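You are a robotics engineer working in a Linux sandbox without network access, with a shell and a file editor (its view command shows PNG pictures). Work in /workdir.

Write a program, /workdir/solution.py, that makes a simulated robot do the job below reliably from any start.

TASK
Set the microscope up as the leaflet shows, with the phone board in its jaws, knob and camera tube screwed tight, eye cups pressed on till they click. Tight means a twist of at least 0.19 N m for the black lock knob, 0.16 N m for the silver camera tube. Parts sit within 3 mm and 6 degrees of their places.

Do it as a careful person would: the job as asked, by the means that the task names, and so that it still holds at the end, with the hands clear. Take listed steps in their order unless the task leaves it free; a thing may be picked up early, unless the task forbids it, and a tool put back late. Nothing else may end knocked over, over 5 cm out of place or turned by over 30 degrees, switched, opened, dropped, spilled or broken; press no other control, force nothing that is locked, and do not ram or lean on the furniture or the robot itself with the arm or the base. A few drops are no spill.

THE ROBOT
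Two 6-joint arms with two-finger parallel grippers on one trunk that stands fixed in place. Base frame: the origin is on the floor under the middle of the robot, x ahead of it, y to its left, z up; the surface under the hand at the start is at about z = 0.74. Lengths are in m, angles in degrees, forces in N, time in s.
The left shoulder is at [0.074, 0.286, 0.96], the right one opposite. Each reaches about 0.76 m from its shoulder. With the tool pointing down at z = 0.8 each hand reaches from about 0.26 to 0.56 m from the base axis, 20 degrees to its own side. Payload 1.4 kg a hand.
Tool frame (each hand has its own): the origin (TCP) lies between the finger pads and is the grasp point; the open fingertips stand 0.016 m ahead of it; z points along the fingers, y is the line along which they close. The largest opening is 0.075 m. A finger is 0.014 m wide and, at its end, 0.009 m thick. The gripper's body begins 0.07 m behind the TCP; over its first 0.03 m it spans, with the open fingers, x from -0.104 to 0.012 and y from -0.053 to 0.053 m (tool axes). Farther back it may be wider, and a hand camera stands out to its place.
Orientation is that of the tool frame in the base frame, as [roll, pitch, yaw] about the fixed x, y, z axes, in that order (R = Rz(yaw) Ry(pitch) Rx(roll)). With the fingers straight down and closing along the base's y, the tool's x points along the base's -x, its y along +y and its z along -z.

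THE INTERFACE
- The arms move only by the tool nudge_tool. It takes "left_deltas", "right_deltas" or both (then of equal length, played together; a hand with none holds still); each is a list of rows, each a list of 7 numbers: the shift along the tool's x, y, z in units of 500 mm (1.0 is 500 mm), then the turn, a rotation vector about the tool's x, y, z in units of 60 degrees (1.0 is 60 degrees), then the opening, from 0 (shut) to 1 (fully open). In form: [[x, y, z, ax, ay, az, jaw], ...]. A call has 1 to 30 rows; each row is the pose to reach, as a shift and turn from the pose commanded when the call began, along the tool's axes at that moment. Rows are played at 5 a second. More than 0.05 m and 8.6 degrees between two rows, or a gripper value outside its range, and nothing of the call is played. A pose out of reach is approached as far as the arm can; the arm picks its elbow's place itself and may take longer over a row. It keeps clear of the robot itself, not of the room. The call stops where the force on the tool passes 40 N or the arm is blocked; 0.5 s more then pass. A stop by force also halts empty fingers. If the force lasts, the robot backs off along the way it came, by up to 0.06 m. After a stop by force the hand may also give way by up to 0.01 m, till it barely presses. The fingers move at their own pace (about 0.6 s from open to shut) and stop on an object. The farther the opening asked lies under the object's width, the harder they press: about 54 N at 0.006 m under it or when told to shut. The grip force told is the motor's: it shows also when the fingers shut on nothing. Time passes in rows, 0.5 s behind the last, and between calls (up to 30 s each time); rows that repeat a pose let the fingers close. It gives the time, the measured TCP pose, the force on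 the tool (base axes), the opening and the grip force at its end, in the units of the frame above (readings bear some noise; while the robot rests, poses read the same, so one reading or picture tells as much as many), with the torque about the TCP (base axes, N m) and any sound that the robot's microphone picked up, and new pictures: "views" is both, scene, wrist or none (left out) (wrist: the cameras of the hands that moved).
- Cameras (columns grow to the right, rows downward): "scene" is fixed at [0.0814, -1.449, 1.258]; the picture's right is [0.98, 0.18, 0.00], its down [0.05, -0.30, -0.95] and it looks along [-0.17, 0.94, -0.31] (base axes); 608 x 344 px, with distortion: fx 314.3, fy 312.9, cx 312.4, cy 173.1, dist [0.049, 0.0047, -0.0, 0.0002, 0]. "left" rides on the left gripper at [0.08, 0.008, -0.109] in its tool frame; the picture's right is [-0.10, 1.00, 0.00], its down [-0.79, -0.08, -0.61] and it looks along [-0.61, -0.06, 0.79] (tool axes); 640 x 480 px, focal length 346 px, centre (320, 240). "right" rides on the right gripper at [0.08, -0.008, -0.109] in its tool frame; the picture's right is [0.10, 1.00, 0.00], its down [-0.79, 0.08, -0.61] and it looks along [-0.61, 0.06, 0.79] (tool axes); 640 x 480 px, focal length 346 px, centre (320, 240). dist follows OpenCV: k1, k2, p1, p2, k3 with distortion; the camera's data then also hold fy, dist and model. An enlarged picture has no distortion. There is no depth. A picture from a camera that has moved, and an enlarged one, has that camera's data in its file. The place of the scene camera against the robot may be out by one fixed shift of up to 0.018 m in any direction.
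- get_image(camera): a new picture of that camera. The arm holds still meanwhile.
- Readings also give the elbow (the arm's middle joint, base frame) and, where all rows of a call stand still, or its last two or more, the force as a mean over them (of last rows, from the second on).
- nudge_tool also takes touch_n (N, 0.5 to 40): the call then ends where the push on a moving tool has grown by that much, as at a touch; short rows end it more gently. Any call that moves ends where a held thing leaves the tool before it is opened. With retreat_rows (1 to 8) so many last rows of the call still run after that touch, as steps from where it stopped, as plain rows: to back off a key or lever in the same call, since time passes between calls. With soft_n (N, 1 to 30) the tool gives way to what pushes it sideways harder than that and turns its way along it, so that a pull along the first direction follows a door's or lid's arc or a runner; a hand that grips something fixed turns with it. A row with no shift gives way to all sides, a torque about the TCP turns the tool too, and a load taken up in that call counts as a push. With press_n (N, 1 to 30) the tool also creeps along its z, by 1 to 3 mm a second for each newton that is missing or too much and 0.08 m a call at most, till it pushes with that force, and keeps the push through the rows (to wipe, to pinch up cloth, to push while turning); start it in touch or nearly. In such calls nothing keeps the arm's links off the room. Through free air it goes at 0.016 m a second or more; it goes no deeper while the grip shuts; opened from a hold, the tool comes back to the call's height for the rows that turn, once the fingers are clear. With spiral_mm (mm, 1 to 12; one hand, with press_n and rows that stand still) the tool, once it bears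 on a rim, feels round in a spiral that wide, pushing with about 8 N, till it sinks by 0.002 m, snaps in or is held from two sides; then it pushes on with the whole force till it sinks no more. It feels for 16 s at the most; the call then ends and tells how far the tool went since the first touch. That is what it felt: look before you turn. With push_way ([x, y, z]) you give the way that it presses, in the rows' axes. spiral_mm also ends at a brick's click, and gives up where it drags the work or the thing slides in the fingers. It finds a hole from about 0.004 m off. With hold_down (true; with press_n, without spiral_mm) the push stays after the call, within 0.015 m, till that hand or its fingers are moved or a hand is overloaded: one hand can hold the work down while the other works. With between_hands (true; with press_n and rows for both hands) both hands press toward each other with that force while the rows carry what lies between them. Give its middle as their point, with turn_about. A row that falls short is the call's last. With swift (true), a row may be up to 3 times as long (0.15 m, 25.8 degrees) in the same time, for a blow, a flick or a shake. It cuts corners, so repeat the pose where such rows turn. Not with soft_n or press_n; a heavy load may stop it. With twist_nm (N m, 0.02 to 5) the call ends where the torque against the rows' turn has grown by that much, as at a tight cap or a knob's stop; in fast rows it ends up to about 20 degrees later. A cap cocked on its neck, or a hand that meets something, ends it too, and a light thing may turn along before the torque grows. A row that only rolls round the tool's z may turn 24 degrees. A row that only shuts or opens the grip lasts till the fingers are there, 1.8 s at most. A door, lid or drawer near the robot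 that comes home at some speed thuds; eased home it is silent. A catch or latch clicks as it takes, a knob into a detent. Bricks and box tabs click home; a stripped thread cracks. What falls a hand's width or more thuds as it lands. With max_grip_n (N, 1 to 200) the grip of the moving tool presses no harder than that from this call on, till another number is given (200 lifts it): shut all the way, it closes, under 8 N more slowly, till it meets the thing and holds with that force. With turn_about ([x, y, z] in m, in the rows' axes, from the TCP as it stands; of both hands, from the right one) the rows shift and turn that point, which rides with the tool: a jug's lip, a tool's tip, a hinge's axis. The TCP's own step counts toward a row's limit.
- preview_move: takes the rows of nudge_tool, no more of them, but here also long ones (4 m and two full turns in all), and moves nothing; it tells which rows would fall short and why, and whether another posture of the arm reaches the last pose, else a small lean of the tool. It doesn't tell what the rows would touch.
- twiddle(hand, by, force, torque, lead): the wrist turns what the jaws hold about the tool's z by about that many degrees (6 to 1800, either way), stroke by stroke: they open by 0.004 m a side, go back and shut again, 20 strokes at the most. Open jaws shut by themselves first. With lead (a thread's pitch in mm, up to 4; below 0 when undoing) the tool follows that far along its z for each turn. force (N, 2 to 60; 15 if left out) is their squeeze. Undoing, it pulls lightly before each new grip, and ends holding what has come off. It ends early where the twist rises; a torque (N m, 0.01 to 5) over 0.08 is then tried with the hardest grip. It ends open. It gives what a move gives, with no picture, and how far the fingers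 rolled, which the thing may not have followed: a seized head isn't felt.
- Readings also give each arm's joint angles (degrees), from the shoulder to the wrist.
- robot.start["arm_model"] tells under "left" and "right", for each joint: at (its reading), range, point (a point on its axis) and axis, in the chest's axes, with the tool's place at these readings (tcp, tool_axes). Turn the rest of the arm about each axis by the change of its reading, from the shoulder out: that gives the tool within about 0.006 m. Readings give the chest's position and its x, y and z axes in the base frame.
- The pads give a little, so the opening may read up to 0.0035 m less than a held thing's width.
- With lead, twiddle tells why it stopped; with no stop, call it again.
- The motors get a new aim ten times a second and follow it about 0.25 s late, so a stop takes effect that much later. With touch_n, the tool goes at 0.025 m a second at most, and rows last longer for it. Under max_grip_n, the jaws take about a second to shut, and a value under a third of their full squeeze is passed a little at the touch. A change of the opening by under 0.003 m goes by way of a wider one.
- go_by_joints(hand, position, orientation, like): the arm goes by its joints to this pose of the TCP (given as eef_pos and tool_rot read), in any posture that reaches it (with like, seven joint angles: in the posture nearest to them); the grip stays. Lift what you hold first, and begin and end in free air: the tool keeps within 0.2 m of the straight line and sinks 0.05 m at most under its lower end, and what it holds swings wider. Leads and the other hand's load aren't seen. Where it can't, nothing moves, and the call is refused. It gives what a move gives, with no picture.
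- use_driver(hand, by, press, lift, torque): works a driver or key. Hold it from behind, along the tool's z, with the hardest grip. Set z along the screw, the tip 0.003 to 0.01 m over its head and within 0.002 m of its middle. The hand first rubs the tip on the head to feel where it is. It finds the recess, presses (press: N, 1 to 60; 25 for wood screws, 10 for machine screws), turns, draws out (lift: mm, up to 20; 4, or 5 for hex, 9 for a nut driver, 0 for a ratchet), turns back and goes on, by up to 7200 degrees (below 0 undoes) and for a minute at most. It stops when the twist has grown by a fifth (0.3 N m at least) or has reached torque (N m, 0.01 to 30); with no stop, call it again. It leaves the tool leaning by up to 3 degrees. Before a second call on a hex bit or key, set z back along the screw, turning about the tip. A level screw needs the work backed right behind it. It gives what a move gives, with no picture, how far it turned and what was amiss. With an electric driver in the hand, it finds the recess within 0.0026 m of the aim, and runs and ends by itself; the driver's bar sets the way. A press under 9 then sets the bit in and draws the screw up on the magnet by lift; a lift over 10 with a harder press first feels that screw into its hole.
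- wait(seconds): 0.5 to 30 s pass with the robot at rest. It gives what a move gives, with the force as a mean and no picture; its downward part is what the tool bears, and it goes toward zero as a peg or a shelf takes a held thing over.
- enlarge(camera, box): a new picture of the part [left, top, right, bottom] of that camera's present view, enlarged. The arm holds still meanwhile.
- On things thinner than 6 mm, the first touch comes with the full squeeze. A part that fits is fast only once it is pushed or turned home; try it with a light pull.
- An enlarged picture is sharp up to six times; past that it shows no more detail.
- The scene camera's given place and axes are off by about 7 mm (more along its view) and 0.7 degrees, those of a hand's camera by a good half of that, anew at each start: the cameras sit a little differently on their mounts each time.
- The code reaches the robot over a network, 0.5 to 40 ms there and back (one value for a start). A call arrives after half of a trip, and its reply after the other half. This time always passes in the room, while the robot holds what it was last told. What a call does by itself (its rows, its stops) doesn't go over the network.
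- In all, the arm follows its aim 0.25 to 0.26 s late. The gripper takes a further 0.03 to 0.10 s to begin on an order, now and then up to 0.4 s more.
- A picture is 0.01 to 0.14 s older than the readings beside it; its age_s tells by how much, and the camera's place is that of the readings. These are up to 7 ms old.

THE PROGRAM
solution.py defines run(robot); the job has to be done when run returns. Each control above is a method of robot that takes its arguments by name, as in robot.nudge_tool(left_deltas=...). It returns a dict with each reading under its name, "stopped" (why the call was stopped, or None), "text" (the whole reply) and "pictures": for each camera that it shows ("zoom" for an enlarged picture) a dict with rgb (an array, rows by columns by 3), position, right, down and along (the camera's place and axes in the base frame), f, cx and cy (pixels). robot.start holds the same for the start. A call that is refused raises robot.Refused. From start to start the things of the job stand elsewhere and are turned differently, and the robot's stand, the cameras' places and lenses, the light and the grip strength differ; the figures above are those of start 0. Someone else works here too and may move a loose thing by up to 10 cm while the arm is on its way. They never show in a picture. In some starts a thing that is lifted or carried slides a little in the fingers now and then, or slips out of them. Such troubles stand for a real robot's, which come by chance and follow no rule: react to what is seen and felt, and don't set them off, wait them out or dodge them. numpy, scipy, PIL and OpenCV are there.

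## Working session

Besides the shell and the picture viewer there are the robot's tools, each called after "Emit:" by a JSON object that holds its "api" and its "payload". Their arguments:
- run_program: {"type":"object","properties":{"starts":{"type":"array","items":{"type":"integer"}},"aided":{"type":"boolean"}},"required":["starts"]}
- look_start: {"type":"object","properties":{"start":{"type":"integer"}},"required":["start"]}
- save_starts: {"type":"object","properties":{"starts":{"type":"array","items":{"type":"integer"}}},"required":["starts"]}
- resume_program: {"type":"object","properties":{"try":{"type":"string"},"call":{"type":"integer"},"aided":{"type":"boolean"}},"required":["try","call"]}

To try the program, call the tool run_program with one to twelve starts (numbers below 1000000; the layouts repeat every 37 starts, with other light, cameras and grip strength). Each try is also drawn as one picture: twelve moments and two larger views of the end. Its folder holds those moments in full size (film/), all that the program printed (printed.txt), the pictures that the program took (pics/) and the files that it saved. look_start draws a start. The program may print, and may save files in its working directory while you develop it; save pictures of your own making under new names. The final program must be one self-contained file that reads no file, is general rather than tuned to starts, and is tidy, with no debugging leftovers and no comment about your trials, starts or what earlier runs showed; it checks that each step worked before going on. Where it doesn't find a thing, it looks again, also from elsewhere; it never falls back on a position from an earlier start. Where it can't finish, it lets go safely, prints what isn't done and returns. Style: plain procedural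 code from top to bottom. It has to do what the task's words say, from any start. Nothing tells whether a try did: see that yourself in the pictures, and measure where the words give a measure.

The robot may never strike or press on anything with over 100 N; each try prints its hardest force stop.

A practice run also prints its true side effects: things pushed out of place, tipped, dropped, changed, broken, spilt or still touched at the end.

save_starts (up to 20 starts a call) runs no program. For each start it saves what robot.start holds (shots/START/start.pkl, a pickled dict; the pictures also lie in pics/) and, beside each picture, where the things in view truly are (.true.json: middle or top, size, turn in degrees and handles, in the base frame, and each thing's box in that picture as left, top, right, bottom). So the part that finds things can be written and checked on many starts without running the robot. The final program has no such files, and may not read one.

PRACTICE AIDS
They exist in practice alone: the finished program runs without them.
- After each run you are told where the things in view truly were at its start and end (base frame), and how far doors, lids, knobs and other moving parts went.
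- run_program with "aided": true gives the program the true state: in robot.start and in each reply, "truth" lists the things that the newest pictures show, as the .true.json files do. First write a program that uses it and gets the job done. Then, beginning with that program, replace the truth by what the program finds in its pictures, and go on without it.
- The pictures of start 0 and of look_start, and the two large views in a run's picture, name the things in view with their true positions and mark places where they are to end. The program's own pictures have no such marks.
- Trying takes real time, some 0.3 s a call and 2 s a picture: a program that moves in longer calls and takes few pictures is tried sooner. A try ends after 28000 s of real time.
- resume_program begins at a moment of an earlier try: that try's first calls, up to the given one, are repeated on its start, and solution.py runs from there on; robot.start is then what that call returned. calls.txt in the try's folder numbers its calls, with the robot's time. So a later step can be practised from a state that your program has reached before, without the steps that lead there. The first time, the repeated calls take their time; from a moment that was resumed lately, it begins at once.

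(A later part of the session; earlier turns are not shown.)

```bash
cd /workdir && cat src/90_run.py && cat dev/harness.py && cat dev/build.py && cat dev/stub.sh
```

```text
# ----------------------------------------------------------------------------------------------
# The leaflet's steps
# ----------------------------------------------------------------------------------------------

EYE_TUBES = [BODY_HEAD @ mm(x, 0, -22) for x in (30, -30)]
# The part, what it goes on, its seats there, and how many millimetres it slides in.
STEPS = [
    ("plate", "base", [mm(0, -33.5, 20)], 4.2),
    ("jaw", "plate", [turn("z", spin) @ mm(-39.4, 0, 1) for spin in (0, 180)], 9),
    ("board", "plate", [mm(z=19)], 9),
    ("lamp", "base", [mm(x, 33.5, 21) for x in (72, -72)], 17),
    ("column", "base", [mm(0, 71.5, 20)], 46),
    ("sleeve", "column", [mm(z=46)], 100),
    ("arm", "column", [mm(z=94)], 52),
    ("knob", "column", [mm(z=152)], 2),
    ("body", "arm", [mm(0, -105, -24.8)], 44.5),
    ("tube", "body", [mm(0, 20, 93)], 4.5),
    ("camera", "tube", [mm(z=14)], 20),
    ("eyepiece", "body", EYE_TUBES, 22),
    ("cup", "eyepiece", [mm(z=45.5)], 6.5),
]


def free_seats(world, kind, host_kind, poses):
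    return [(host, at) for host in world["things"] if host["kind"] == host_kind for at in poses
            if not any(t["fitted"] and t["kind"] == kind and t["on"]["slot"] == host["slot"] and misfit(t, at)[0] < 0.01 for t in world["things"])]


def clear_ahead(world):
    """Moves those parts away from the base that would be hard to get at once the microscope stands tall."""
    future, awkward = dict(world, things=[dict(thing) for thing in world["things"]]), []
    base = middle_of(world, present(world, "base")[0])
    for kind, host_kind, poses, depth in STEPS:
        for real, thing in zip(world["things"], future["things"]):
            if thing["kind"] == kind and not thing["fitted"]:
                seats = free_seats(future, kind, host_kind, poses)
                if not thing["lost"] and host_kind != "base" and norm(middle_of(future, thing) - base) < 0.3:
                    move = next_move(future, thing, seat_stations(future, kind, seats, depth * MM))
                    awkward += [real] * (move is None or bool(move["skewed"]))
                thing.update(on=seats[0][0], at=seats[0][1], fitted=True, lost=False)
    for thing in awkward:
        put_aside(world, thing, base[None], 0.2)


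def set_free(world, kind):
    """Sets down what the hands hold, unless it is of this kind, and finds the things that were lost from sight."""
    for thing in things_of(world, "base", "tray", *PARTS):
        if thing["on"] in HANDS and thing["kind"] != kind:
            release(world, thing)
        if thing["lost"]:
            find_again(world, thing)


def do_step(world, kind, host_kind, poses, depth):
    """Fits all parts of a kind, trying again after each trouble."""
    troubles, cleared = 0, kind != "column"
    while parts := [thing for thing in things_of(world, kind) if not thing["fitted"]]:
        try:
            set_free(world, kind)
            if not cleared:
                cleared = True
                clear_ahead(world)
            fit_one(world, parts, free_seats(world, kind, host_kind, poses), depth * MM)
        except (Trouble, world["robot"].Refused, ValueError) as trouble:
            troubles += 1 + 2 * str(trouble).startswith("no way") + 3 * str(trouble).endswith("not found")
            if troubles > 8:
                raise
            print(f"Trying again: {trouble}.")


def stand_clear(world):
    """Sets down what the hands may still hold and takes them away from the bench."""
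    for hand in sorted(HANDS, key=lambda hand: -np.abs(world[hand]["read"] - PARK).max()):
        for attempt in range(2):
            try:
                if thing := held_by(world, hand):
                    (release, lay_down)[attempt](world, thing)
                travel(world, hand, PARK)
            except (Trouble, world["robot"].Refused, ValueError) as trouble:
                print(f"While clearing the {hand} hand: {trouble}.")


def run(robot):
    world = new_world(robot)
    try:
        survey(world)
        for step in STEPS:
            do_step(world, *step)
    except (Trouble, robot.Refused, ValueError) as trouble:
        print(f"Giving up: {trouble}.")
    stand_clear(world)
    missing = [thing["kind"] for thing in things_of(world, *PARTS) if not thing["fitted"]]
    print(f"Not fitted: {', '.join(missing)}." if missing else "The microscope is set up.")
"""dev harness: execs src, logs to log.txt, saves states. CONFIG comes from solution.py"""
import sys, traceback, copy
sys.path.insert(0,'/workdir/dev')
import lib
from lib import *
G=lib.__dict__
class Wrap:
    def __init__(s,r,n=0): s.r=r; s.n=n; s.start=r.start; s.Refused=r.Refused; s.last=None; s.truth={}; s.rec=[]
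    def __getattr__(s,k):
        f=getattr(s.r,k)
        def g(**kw):
            s.n+=1
            try: r=f(**kw)
            except s.r.Refused as e: say('REFUSED',k,str(e)[:200]); raise
            s.last=r
            for t in r.get('truth') or []: s.truth[t['name'],len([1 for u in r['truth'][:r['truth'].index(t)] if u['name']==t['name']])]=t
            if r.get('stopped'): say('STOPPED',r['stopped'][:90])
            far=[l for l in r['text'].split('\n') if 'out of reach' in l]
            if far: say('SHORT',far[0][40:200])
            snd=[l for l in r['text'].split('\n') if 'sound' in l.lower() or 'heard' in l.lower()]
            if snd: say('SOUND',snd)
            return r
        return g
R=None; T0=time.time()
def say(*a):
    with open('log.txt','a') as f: print(f"[{R.n if R else 0} {time.time()-T0:.0f}s]",*a,file=f)
def f1(v,k=1): return ' '.join(f'{x*k:.1f}' for x in np.ravel(v))
def f2(v,k=1): return ' '.join(f'{x*k:.2f}' for x in np.ravel(v))
def tw(t): return f1(t[:3],1e3)+' | '+f1(np.degrees(t[3:]))
def strip(w):
    w=dict(w); w['robot']=None; return w
def dump(w,name): pickle.dump((R.n if R else 0,strip(w)),open(name+'.pkl','wb'))
def load(path,robot=None):
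    if os.path.basename(path)[0]=='v':
        import show
        v,w=show.load_view(path.split('/')[-2],os.path.basename(path)[1:-4]); n=v['n']
        study(w,v,[t for t in w['things'] if t['on'] and not t['fitted']])
    else: n,w=pickle.load(open(path,'rb'))
    w['robot']=robot or type('R',(),{'Refused':KeyError}); w.setdefault('clicked',False); w.setdefault('leads',[]); [(t.setdefault('score',1),t.setdefault('shoves',0),t.setdefault('left at',[])) for t in w['things']]; w.setdefault('dice',np.random.default_rng(0))
    for t in w['things']: t['shape']=shape_of(t['kind'])
    if 'edge' not in w:
        w['edge']=(min(apply(place_of(w,t),t['shape']['points'])[:,0].min() for t in present(w))-.008,0); w['right end']=min(middle_of(w,t)[1] for t in present(w))-.01
    for h in HANDS:
        w[h]['adrift']=w[h]['adrift'] or np.abs(w[h]['read']-PARK).max()<5
        if np.ndim(w[h]['load'])==0: w[h].update(load=(w[h]['load'],0,0,0),droop=np.zeros(6))
    return n,w
def wrap(name,after=None,before=None):
    f=G[name]
    def g(*a,**k):
        if before: before(*a,**k)
        r=f(*a,**k)
        if after: after(r,*a,**k)
        return r
    G[name]=g
def truth_err(w,t):
    T=[u for u in (R.last.get('truth') or []) if NAME.get(u['name'])==t['kind']]
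    if not T: return ''
    d=min((middle_of(w,t)-u['centre'] for u in T),key=norm)
    return ' err '+f1(d,1e3)
def hooks():
    def b_study(w,v,first=(),others=True):
        if others and 'n' not in v:
            v['n']=R.n; ww=strip(w); ww['things']=None
            pickle.dump((dict(v,tones=None),copy.deepcopy([dict(t,shape=None,on=(t['on']['slot'] if isinstance(t['on'],dict) else t['on'])) for t in w['things']]),ww),open(f'v{R.n}.pkl','wb'))
    def a_study(fits,w,v,first=(),others=True):
        if not others and not len(first)==1 or 'n' not in v: return
        by={t['slot']:t for t in w['things']}
        say(' look',' ; '.join((by[s]['kind']+(' None' if f is None else f" {f['fit']:.2f}/{f['surprise']:.1f}"+(f" [{tw(f['moved'])}]{truth_err(w,by[s])}" if by[s] in first and (not by[s]['fitted'] and by[s]['kind']!='base') else truth_err(w,by[s]) if by[s]['kind']=='base' else ''))) for s,f in fits.items() if by[s] in first))
    wrap('study',a_study,b_study)
    def a_play(r,w,h,aims,**o):
        R.rec.append((R.n,h,np.array(aims),w[h]['read'],w[h]['load'],r[h+'_force'],r[h+'_wrist_torque'],w[h]['width']))
        if np.abs(w[h]['read']-aims[-1]).max()>6 and not r['stopped']: say('FAR',f1(aims[-1]-w[h]['read']),r['stopped'])
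    wrap('play',a_play)
    wrap('match',lambda r,v,sc,i,*a:i==0 and 'n' not in v and len(sc)>20 and 'paints' not in v and say(' grip',r and (f2(r['fit']),'slid',f1(r['slid']))))
    wrap('height_over',lambda r,*a:say(' h',f1(r,1e3)))
    wrap('line_up',lambda r,w,h,*a:say(' line_up miss',f2(r[1],1e3)))
    def a_follow(r,w,h,tools,*a,**k):
        if len(tools)>5 and angle_of(inverse(tools[0])@tools[4])>25 and not r['stopped']: return
        say(' follow',f1(norm(tools[-1][:3,3]-tools[0][:3,3]),1e3),'off(world)',f1(tool_of(w,h)[:3,3]-tools[-1][:3,3],1e3),'ang',f1(angle_of(inverse(tools[-1])@tool_of(w,h))),'F',f1(r[h+'_force']))
    wrap('follow',a_follow)
    wrap('trim',lambda r,w,h,t:say(' trim',f1(tool_of(w,h)[:3,3]-t[:3,3],1e3)))
    wrap('next_move',lambda r,w,t,g,*a,**k:say('MOVE',t['kind'],r and (r['hand'],round(r['price'],2),'goal' if any(r['station'] is x for x in g) else f1(r['station']['at'][:2,3],1e3)+' rest %d'%angle_between(r['station']['at'][:3,2],UP),'tilt',round(float(angle_between(r['tool'][:3,2],-UP))),f1(reading_for(w,r['hand'],r['tool'])))))
    wrap('set_jaws',lambda r,w,h,*a,**k:sys._getframe(2).f_code.co_name!='screw_home' and say(' jaws',f1(w[h]['width'],1e3),f1(r[h+'_gripper_force'])))
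    wrap('settle',lambda r,w,t,*a:say('FOUND',t['kind'],f1(middle_of(w,t),1e3),'tilt',round(float(angle_between(t['at'][:3,2],UP)))))
    wrap('twist_on',lambda r,*a:say(' twist',f2(r)))
    wrap('best_stroke',lambda r,w,*a:say('STROKE',r[0],len(r[1]),'tilt',round(float(angle_between(r[1][0][:3,2],-UP)))))
    wrap('put_aside',None,lambda w,t,*a:say('PUT ASIDE',t['kind'])); wrap('best_shove',lambda r,w,t:say('SHOVE',t['kind'],r and (r[0],f1(r[2],1e3)))); wrap('change_seats',lambda r,*a:say('SWAP',r)); wrap('release',None,lambda *a:say('RELEASE'))
    wrap('guesses_for',lambda r,w,v,k,reg,care:care>1 and say(' guesses',k,care,len(v),' '.join(f'{s:.2f}{"*" if g is None else ""}/{angle_between(f[:3,2],UP):.0f}' for s,g,f in sorted(r,key=lambda g:-g[0])[:5])))
    wrap('find_again',None,lambda w,t:say('FIND AGAIN',t['kind']))
    def b_search(w,views,kinds,*a,**k):
        if kinds is PARTS or len(kinds)==1 and kinds[0] in PARTS: pickle.dump(([{k:v[k] for k in('rgb','camera','f','centre','size','hand','width','q')} for v in views],strip(w)),open(f'search{R.n}.pkl','wb'))
    wrap('search',None,b_search)
    G['print']=lambda *a:say('PRINT',*a)
def main(robot,state=None,first=0,last=99,extra=None,skip=()):
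    global R
    R=Wrap(robot); hooks()
    try:
        if state: R.n,w=load(state,R)
        else:
            w=new_world(R)
            try: G['survey'](w)
            except Trouble as e: say('FAILED survey',e); print('FAILED survey',e); w['floor']=TABLE; [t.update(lost=False,at=shift(2,2,0)) for t in w['things'] if t['lost'] and t['kind'] in PARTS]
            dump(w,'s0'); say('STATE s0 missing',[t['kind'] for t in w['things'] if t['lost']])
        for i,step in list(enumerate(STEPS))[first:last]:
            if i in skip: continue
            need={'board':'jaw','arm':'sleeve','knob':'arm'}.get(step[0],step[1])
            if need!='base' and not all(t['fitted'] for t in w['things'] if t['kind']==need): continue
            try: G['do_step'](w,*step); dump(w,f's{i+1}'); say(f'STATE s{i+1} after',step[0])
            except Exception as e:
                dump(w,f'f{i}'); say('FAILED',step[0],repr(e) if isinstance(e,Trouble) else traceback.format_exc()); print('FAILED',step[0],repr(e)[:80])
                w['floor']=TABLE
                for t in w['things']:
                    if t['lost'] and t['kind']==step[0]: t.update(lost=False,on=None,at=shift(2,2,0))
                try: G['stand_clear'](w)
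                except Exception: say(traceback.format_exc())
                dump(w,f's{i+1}'); say(f'STATE s{i+1} after failed',step[0])
        try: [G['travel'](w,h,PARK) for h in HANDS]
        except Trouble: pass
        if extra: extra(w)
    except Exception:
        say(traceback.format_exc()); print(traceback.format_exc()[-120:])
    pickle.dump(R.rec,open('rec.pkl','wb')); pickle.dump(R.truth,open('truth.pkl','wb'))
"""build.py [out] : concatenates src into one file"""
import glob,sys
out=sys.argv[1] if len(sys.argv)>1 else '/workdir/solution.py'
open(out,'w').write(''.join(open(f).read() for f in sorted(glob.glob('/workdir/src/[0-9]*.py'))))
#!/bin/bash
# stub.sh "args" : dev solution
printf "import sys; sys.path.insert(0,'/workdir/dev')\nimport harness\ndef run(robot): harness.main(robot,$1)\n" > /workdir/solution.py
```

```bash
cd /workdir && sed -n 275,305p src/85_work.py; cat src/35_kinds.py; cat src/50_world.py
```

```text
def lower_into(world, thing, move):
    """Brings a held thing over its station and puts it in, trying beside its first aim if it meets the rim."""
    hand, stop = move["hand"], move["station"]
    arm, host, depth, way = world[hand], stop["host"], stop["travel"], stop["way"]
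    seat_on_host = inverse(place_of(world, host)) @ move["tool"] @ thing["at"]
    aside = move["tool"][:3, 1]
    onward = np.cross(aside, way)

    def tool_at(height):
        return pose(None, offset) @ place_of(world, host) @ seat_on_host @ shift(z=height) @ inverse(thing["at"])

    def height():
        return height_over(world, thing, place_of(world, host) @ seat_on_host)

    offset = np.zeros(3)
    travel(world, hand, reading_for(world, hand, tool_at(depth + 0.002)) - [0, 1.7, 0, 0, 0, 0])
    world["clicked"] = False
    for attempt, (x, y) in enumerate(((0, 0), (1.2, 0), (-1.2, 0), (0, 0.9), (0, -0.9), (2.4, 0), (-2.4, 0))):
        offset = (x * onward + y * aside) * MM
        if attempt in (0, 1, 3, 5):
            stack = stack_under(host)
            loosen(world, stack[-1], 0.3, 0.01, 0.01, 0.2)
            if not check_grip(world, thing, *stack):
                stack[-1]["lost"] = True
                raise Trouble(f"the {stack[-1]['kind']} is not where it was")
        shoulder, _ = line_up(world, hand, tool_at(depth), apply(thing["at"], foot_of(thing)), way, LEEWAY.get(thing["kind"], 1) * MM)
        aim = arm["read"] - sag_of(world, hand, arm["read"])
        steps = np.arange(arm["read"][1], shoulder + 0.5, 0.4)[1:] - arm["read"][1]
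        play(world, hand, [aim + np.eye(6)[1] * (lag_of(world, hand, arm["read"])[1] + step) for step in [0, *steps]])
        glide(world, hand, tool_at(depth - 0.002), tool_at(max(depth - 0.013, -0.006)), 0.003)


# The tray's holes: the kinds that can stand in each, its place, its half sizes and how high such a thing's foot is.
TRAY_HOLES = [(("column",), (0, 85), (15.4, 12.4), 5)] + [(("lamp",), (x, 85), (6.4, 6.4), 5) for x in (-80, 80)] + \
    [(("eyepiece", "camera"), (x, 0), (11.9, 0), 5) for x in (-80, 0, 80)] + \
    [(("jaw",), (x, -80), (4.3, 4.3), 12) for x in (-45, 45)]
STAND_HEIGHT = 12


def tray_pieces():
    return [block(110, 115, 0, 21, "foam")] + \
        [patch(*half, 21, "black", mm(*at), sides=0 if half[1] else 16) for _, at, half, _ in TRAY_HOLES]


# How dark the leaflet's panels are, row by row from the top, in squares of 15 mm.
LEAFLET_INK = """
    0101331112201430012100101110 0000111011101100001000010110 0013101110132201232011100210
    0489524441356425552145202320 0366213322433443242244114541 0000110001123233332100012321
    1101641134201641034201231142 0000110231000013210000010110 1043012631043005720021002510
    1066013531032003530022401420 1233024541133014442445523451 2444222321134111211454424431
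    1401442133001340001124554100 0100110011002884000019999200 0133212220000894000018999200
    0045412352002797100008999200 0035511553016786100008899200 1124421443111231111113333111"""
SHEET = turn("x", 60.5) @ mm(0, 156)


def leaflet_pieces():
    return [filling(block(210, 150, -4, 0, "white", SHEET), block(215, 156, -130, 4, "white", SHEET))]


def carton_pieces():
    return [block(150, 90, 0, 170, "card"), patch(125, 55, 90, "white", mm(8, 0, 85) @ turn("x", 90))]


def box_pieces():
    return [filling(block(55, 65, 0, 70, "slate", bevel=2, corner=5, steps=2), block(66, 76, 0, 80, "slate")),
            block(42, 30, 70, 71, "white", mm(0, -60))]


def stand_pieces():
    return [block(41, 24, 0, 4, "silver"), block(25, 7, 4, STAND_HEIGHT, "silver")]


# For each kind: its pieces, into how many turns about its own z it looks the same, and its mass in kg.
ROUND = 24
KINDS = {
    "base": (base_pieces, 1, 1.5), "tray": (tray_pieces, 1, 0), "leaflet": (leaflet_pieces, 1, 0),
    "carton": (carton_pieces, 1, 0), "box": (box_pieces, 1, 0), "stand": (stand_pieces, 2, 0),
    "plate": (plate_pieces, 2, 0.07), "jaw": (jaw_pieces, 1, 0.02), "board": (board_pieces, 1, 0.01),
    "lamp": (lamp_pieces, 1, 0.04), "column": (column_pieces, 2, 0.24), "sleeve": (sleeve_pieces, 2, 0.09),
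    "arm": (arm_pieces, 1, 0.25), "knob": (knob_pieces, ROUND, 0.03), "body": (body_pieces, 1, 0.64),
    "tube": (tube_pieces, ROUND, 0.03), "camera": (camera_pieces, ROUND, 0.06),
    "eyepiece": (eyepiece_pieces, ROUND, 0.04), "cup": (cup_pieces, ROUND, 0.01),
}
BYSTANDERS = ("leaflet", "carton", "box")
LANDMARKS = set(KINDS) - {"stand", *BYSTANDERS}
TOP_HEAVY = ("jaw", "lamp")
PALE = ("plate", "column")
PAIRS = ("jaw", "lamp", "eyepiece", "cup")


@functools.cache
def shape_of(kind):
    return build(KINDS[kind][0]())


@functools.cache
def fingers_at(tenths):
    return build(finger_pieces(tenths * MM / 10))


@functools.cache
def palm_shape():
    return build(palm_pieces())


@functools.cache
def trunk_shape():
    return build([block(162, 440, 800, 840, "hand")])


def likenesses(kind):
    """The turns about its own z that leave a thing looking the same."""
    return turn("z", np.arange(KINDS[kind][1]) * 360 / KINDS[kind][1])


@functools.cache
def rest_poses(kind):
    """The ways in which a thing can lie on a flat surface, upright first, and by how many degrees each stands a tip."""
    shape, centre = shape_of(kind), shape_of(kind)["centre"]
    planes = np.unique(ConvexHull(shape["points"]).equations.round(5), axis=0)
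    heights = -planes[:, :3] @ centre - planes[:, 3]
    downs, rests, firmness = [], [], []
    for k in np.argsort(planes[:, 2] + heights * 1e-3):
        down = unit(planes[k, :3])
        others = planes[angle_between(planes[:, :3], down) > 0.5]
        slants = np.sin(np.radians(angle_between(others[:, :3], down)))
        margin = (-(others[:, :3] @ (centre + down * heights[k]) + others[:, 3]) / np.maximum(slants, 1e-6)).min()
        if margin > -1e-5 and all(angle_between(likenesses(kind)[:, :3, :3] @ down, old).min() > 12 for old in downs):
            downs.append(down)
            axis = np.cross(down, -UP)
            lying = turn(axis if norm(axis) > 1e-4 else "x", angle_between(down, -UP))
            middle = apply(lying, shape["middle"])
            rests.append(shift(-middle[0], -middle[1], -apply(lying, shape["points"])[:, 2].min()) @ lying)
            firmness.append(np.degrees(np.arctan2(margin, heights[k])))
    return rests, firmness


# ----------------------------------------------------------------------------------------------
# The world as believed: one Kalman filter over the arms' errors and the poses of all things
# ----------------------------------------------------------------------------------------------

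# An arm's share of the filter: joint offsets, the joints' give under weight, errors of the present posture,
# the camera's seat on its mount and the arm's seat on the trunk. Each thing has six slots, in its own axes.
OFFSET, GIVE, DRIFT, MOUNT, SEAT = (slice(k, k + 6) for k in range(0, 30, 6))
ARM_SLOTS = 30
DRIFT_SD = np.radians([0.15, 0.12, 0.12, 0.16, 0.22, 0.25])
LAG = np.array([0.33, 0.42, 0.3, 1.0, 0.8, 0.7])  # degrees by which friction makes each unloaded joint trail its aim
ARM_MEAN = np.radians(np.r_[np.zeros(6), 0, 0.05, 0.06, 0.7, 1.1, 1.0, np.zeros(12), 0, 0, 0, 0, -1, 0])
ARM_SD = np.r_[np.radians([2.2] * 6), np.radians([1e-3, 0.06, 0.06, 0.25, 0.3, 0.3]), DRIFT_SD,
               0.0023, 0.0023, 0.005, np.radians([0.3] * 3), 0.006, 0.005, 0.005, np.radians([0.3, 0.5, 1e-3])]


def spread_of(across, up, tilt, spin):
    """A covariance from standard deviations in mm and degrees, about a vertical axis."""
    return np.diag(np.r_[np.array([across, across, up]) * MM, np.radians([tilt, tilt, spin])] ** 2)


def upright_spread(shape, at, *sizes):
    """Such a covariance about a thing's middle, in the thing's own axes."""
    to_own = adjoint(inverse(at) @ pose(None, apply(at, shape["middle"])))
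    return to_own @ spread_of(*sizes) @ to_own.T


def tool_read(reading, hand):
    return pose(Rotation.from_euler("xyz", reading[hand + "_tool_rot"], degrees=True).as_matrix(), reading[hand + "_eef_pos"])


def camera_read(picture):
    u, _, v = np.linalg.svd(np.array([picture["right"], picture["down"], picture["along"]]).T)
    return pose(u @ v, picture["position"])


def new_world(robot):
    kinds = [*KINDS, *PAIRS]
    things = [{"slot": 2 * ARM_SLOTS + 6 * k, "kind": kind, "shape": shape_of(kind), "at": np.eye(4), "on": None,
               "lost": True, "fitted": False, "sunk": 0.0, "score": 0.0, "shoves": 0, "left at": []} for k, kind in enumerate(kinds)]
    world = {"robot": robot, "things": things, "floor": TABLE, "edge": (0.0, 0.0), "right end": 0.0,
             "clicked": False, "leads": [], "dice": np.random.default_rng(0),
             "spread": np.diag(np.r_[ARM_SD, ARM_SD, np.zeros(6 * len(kinds))] ** 2)}
    for k, hand in enumerate(HANDS):
        tool = tool_read(robot.start, hand)
        q = joints_for(hand, tool)
        world[hand] = {"slot": k * ARM_SLOTS, "errors": ARM_MEAN.copy(), "read": q, "aim": q, "jaw": 1.0,
                       "width": robot.start[hand + "_width"], "load": NO_LOAD, "droop": np.zeros(6), "adrift": True, "failures": [], "lag": LAG.copy(),
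                       "mount": inverse(tool) @ camera_read(robot.start["pictures"][hand])}
    return world


def slots(owner, part=slice(0, 6)):
    return slice(owner["slot"] + part.start, owner["slot"] + part.stop)


def joint_errors(world, hand, q):
    """By how many degrees the joints truly stand beyond their readings."""
    arm = world[hand]
    errors = arm["errors"]
    return np.degrees(errors[OFFSET] + errors[DRIFT] + errors[GIVE] * weight_torques(hand, q, arm["load"]))


def true_joints(world, hand):
    return world[hand]["read"] + joint_errors(world, hand, world[hand]["read"])


def seat_of(world, hand):
    """The small motion that takes the arm from where it is built to where it truly is."""
    return shoulder_of(hand) @ from_twist(world[hand]["errors"][SEAT]) @ inverse(shoulder_of(hand))


def tool_of(world, hand):
    return seat_of(world, hand) @ forward(hand, true_joints(world, hand))


def mount_of(world, hand):
    return world[hand]["mount"] @ from_twist(world[hand]["errors"][MOUNT])


def camera_of(world, hand):
    return tool_of(world, hand) @ mount_of(world, hand)


def place_of(world, thing):
    """The pose in the base frame of a tool, or of a thing, whose own pose is kept relative to what it is on."""
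    if thing in HANDS:
        return tool_of(world, thing)
    return place_of(world, thing["on"]) @ thing["at"] if thing["on"] else thing["at"]


def motion_of(world, thing):
    """How a tool or a thing moves, in its own axes, with the filter's values."""
    motion = np.zeros((6, len(world["spread"])))
    if thing in HANDS:
        arm, back = world[thing], inverse(tool_of(world, thing))
        joints = adjoint(back @ seat_of(world, thing)) @ joint_motions(thing, true_joints(world, thing))[0]
        motion[:, slots(arm, SEAT)] = adjoint(back @ shoulder_of(thing))
        motion[:, slots(arm, OFFSET)] = motion[:, slots(arm, DRIFT)] = joints
        motion[:, slots(arm, GIVE)] = joints * weight_torques(thing, arm["read"], arm["load"])
        return motion
    if thing["on"]:
        motion = adjoint(inverse(thing["at"])) @ motion_of(world, thing["on"])
    motion[:, slots(thing)] = np.eye(6)
    return motion


def camera_motion(world, hand):
    motion = adjoint(inverse(mount_of(world, hand))) @ motion_of(world, hand)
    motion[:, slots(world[hand], MOUNT)] = np.eye(6)
    return motion


def things_of(world, *kinds):
    return [thing for thing in world["things"] if thing["kind"] in kinds]


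def present(world, *kinds):
    """The things whose places are known, of all kinds or of these."""
    return [thing for thing in things_of(world, *kinds or KINDS) if not any(t["lost"] for t in stack_under(thing))]


def stack_under(thing):
    """A thing, what it is on, and so on down."""
    return [thing] + (stack_under(thing["on"]) if thing["on"] and thing["on"] not in HANDS else [])


def middle_of(world, thing):
    return apply(place_of(world, thing), thing["shape"]["middle"])


def put_thing(world, thing, at, spread, on=None):
    """Forgets what was known of a thing's pose and begins anew."""
    thing.update(at=at, on=on, lost=False)
    world["spread"][slots(thing)] = world["spread"][:, slots(thing)] = 0
    world["spread"][slots(thing), slots(thing)] = spread


def hand_over(world, thing, on):
    """From now on a thing rides on this hand or thing, or on none, from where it is believed to be."""
    place, motion = place_of(world, thing), motion_of(world, thing)
    thing.update(on=on, at=inverse(place_of(world, on)) @ place if on else place)
    if on:
        motion -= adjoint(inverse(thing["at"])) @ motion_of(world, on)
    world["spread"][slots(thing)] = motion @ world["spread"]
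    world["spread"][:, slots(thing)] = world["spread"] @ motion.T


def suppose(world, thing, at, spread):
    """Takes in that a thing must be near this pose, as far as the spread, in the pose's axes, says."""
    motion = np.zeros((6, len(world["spread"])))
    motion[:, slots(thing)] = np.eye(6)
    before = world["spread"][slots(thing), slots(thing)]
    learn(world, motion, np.linalg.inv(spread), before @ np.linalg.solve(before + spread, to_twist(inverse(thing["at"]) @ at)))


def loosen(world, thing, *sizes):
    """Admits that a thing may have moved by so much."""
    spread = upright_spread(thing["shape"], place_of(world, thing), *sizes)
    world["spread"][slots(thing), slots(thing)] += spread


def note_joints(world, hand, q):
    """Takes over a new reading; the errors of the old posture fade with the distance gone."""
    arm = world[hand]
    gone = np.abs(q - arm["read"])
    kept = np.exp(-gone.max() / 90) * (1 - 0.25 * np.minimum(gone, 1))
    drift = slots(arm, DRIFT)
    arm["read"] = q
    arm["errors"][DRIFT] *= kept
    world["spread"][drift] *= kept[:, None]
    world["spread"][:, drift] *= kept
    world["spread"][drift, drift] += np.diag((1 - kept ** 2) * DRIFT_SD ** 2)


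def learn(world, motion, information, moved):
    """The filter's step for a measured small motion, which already allows for what was known before."""
    spread = world["spread"]
    link = spread @ motion.T
    before = motion @ link
    change = link @ np.linalg.solve(before + np.eye(6) * 1e-12, moved)
    spread -= link @ np.linalg.solve(np.eye(6) + information @ before, information) @ link.T
    world["spread"] = (spread + spread.T) / 2
    for hand in HANDS:
        world[hand]["errors"] += change[slots(world[hand], slice(0, ARM_SLOTS))]
    for thing in world["things"]:
        thing["at"] = thing["at"] @ from_twist(change[slots(thing)])


def scene_of(world, view, things):
    """These things, then the hand that took the picture and the robot's trunk, in the axes of the camera."""
    back, tool = inverse(view["camera"]), inverse(mount_of(world, view["hand"]))
    return [(thing["shape"], back @ place_of(world, thing)) for thing in things] + \
        [(fingers_at(round(view["width"] / MM * 10)), tool), (palm_shape(), tool), (trunk_shape(), back)]


def in_sight(view, shape, at):
    """The radius in pixels at which a thing shows, or 0."""
    middle = apply(at, shape["middle"])
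    size = view["f"] * shape["radius"] / max(middle[2], 0.02)
    return size * (middle[2] > 0.02 and in_frame(view, project(view, middle), -size))


def study(world, view, first=(), others=True):
    """Fits the things in a picture one by one and learns from each; gives the fits by the things' slots."""
    hand, fits = view["hand"], {}
    view["camera"] = camera_of(world, hand)
    things = [t for t in present(world) if in_sight(view, t["shape"], inverse(view["camera"]) @ place_of(world, t))]
    distance = [norm(middle_of(world, t) - view["camera"][:3, 3]) for t in things]
    wanted = [k for k, t in enumerate(things) if t in first]
    rest = [k for k in np.argsort(distance) if others and k not in wanted and distance[k] < 0.5 and
            things[k]["kind"] in LANDMARKS and things[k]["on"] not in HANDS]
    for k in sorted(wanted + rest[:5], key=lambda k: -things[k]["shape"]["radius"]):
        thing, scene = things[k], scene_of(world, view, things)
        motion = motion_of(world, thing) - adjoint(inverse(scene[k][1])) @ camera_motion(world, hand)
        spread = motion @ world["spread"] @ motion.T + np.eye(6) * 1e-12
        fit = match(view, scene, k, spread)
        if others and k in wanted and belied(fit) and thing["on"] not in HANDS:
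            wider = match(view, scene, k, 9 * spread)
            if believable(wider) and wider["fit"] > max(0.55, fit["fit"] + 0.1):
                fit, drift = wider, slots(world[hand], DRIFT)
                world["spread"][drift, drift] += np.diag(3 * DRIFT_SD ** 2)
                loosen(world, thing, *((0.5, 0.5, 0.5, 0.5) if thing["on"] else (5, 0.1, 0.1, 4)))
        fits[thing["slot"]] = fit
        if believable(fit) and (k in wanted or fit["surprise"] < 3.5):
            learn(world, motion, fit["information"], fit["moved"])
            view["camera"] = camera_of(world, hand)
    return fits


def believable(fit):
    return fit is not None and fit["fit"] > 0.45 and fit["surprise"] < 6 and fit["length"] > 50


def belied(fit):
    """Whether enough of a thing's place shows to tell that it is not there."""
    return fit is not None and fit["length"] > 50 and not believable(fit)


def study_fingers(world, view):
    """The fingers in a picture tell where its camera sits on the hand."""
    hand = view["hand"]
    view["camera"] = camera_of(world, hand)
    scene = scene_of(world, view, [])
    motion = np.zeros((6, len(world["spread"])))
    motion[:, slots(world[hand], MOUNT)] = -adjoint(inverse(scene[0][1]))
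    fit = match(view, scene, 0, motion @ world["spread"] @ motion.T, 400)
    if believable(fit):
        learn(world, motion, fit["information"], fit["moved"])
    return fit
```

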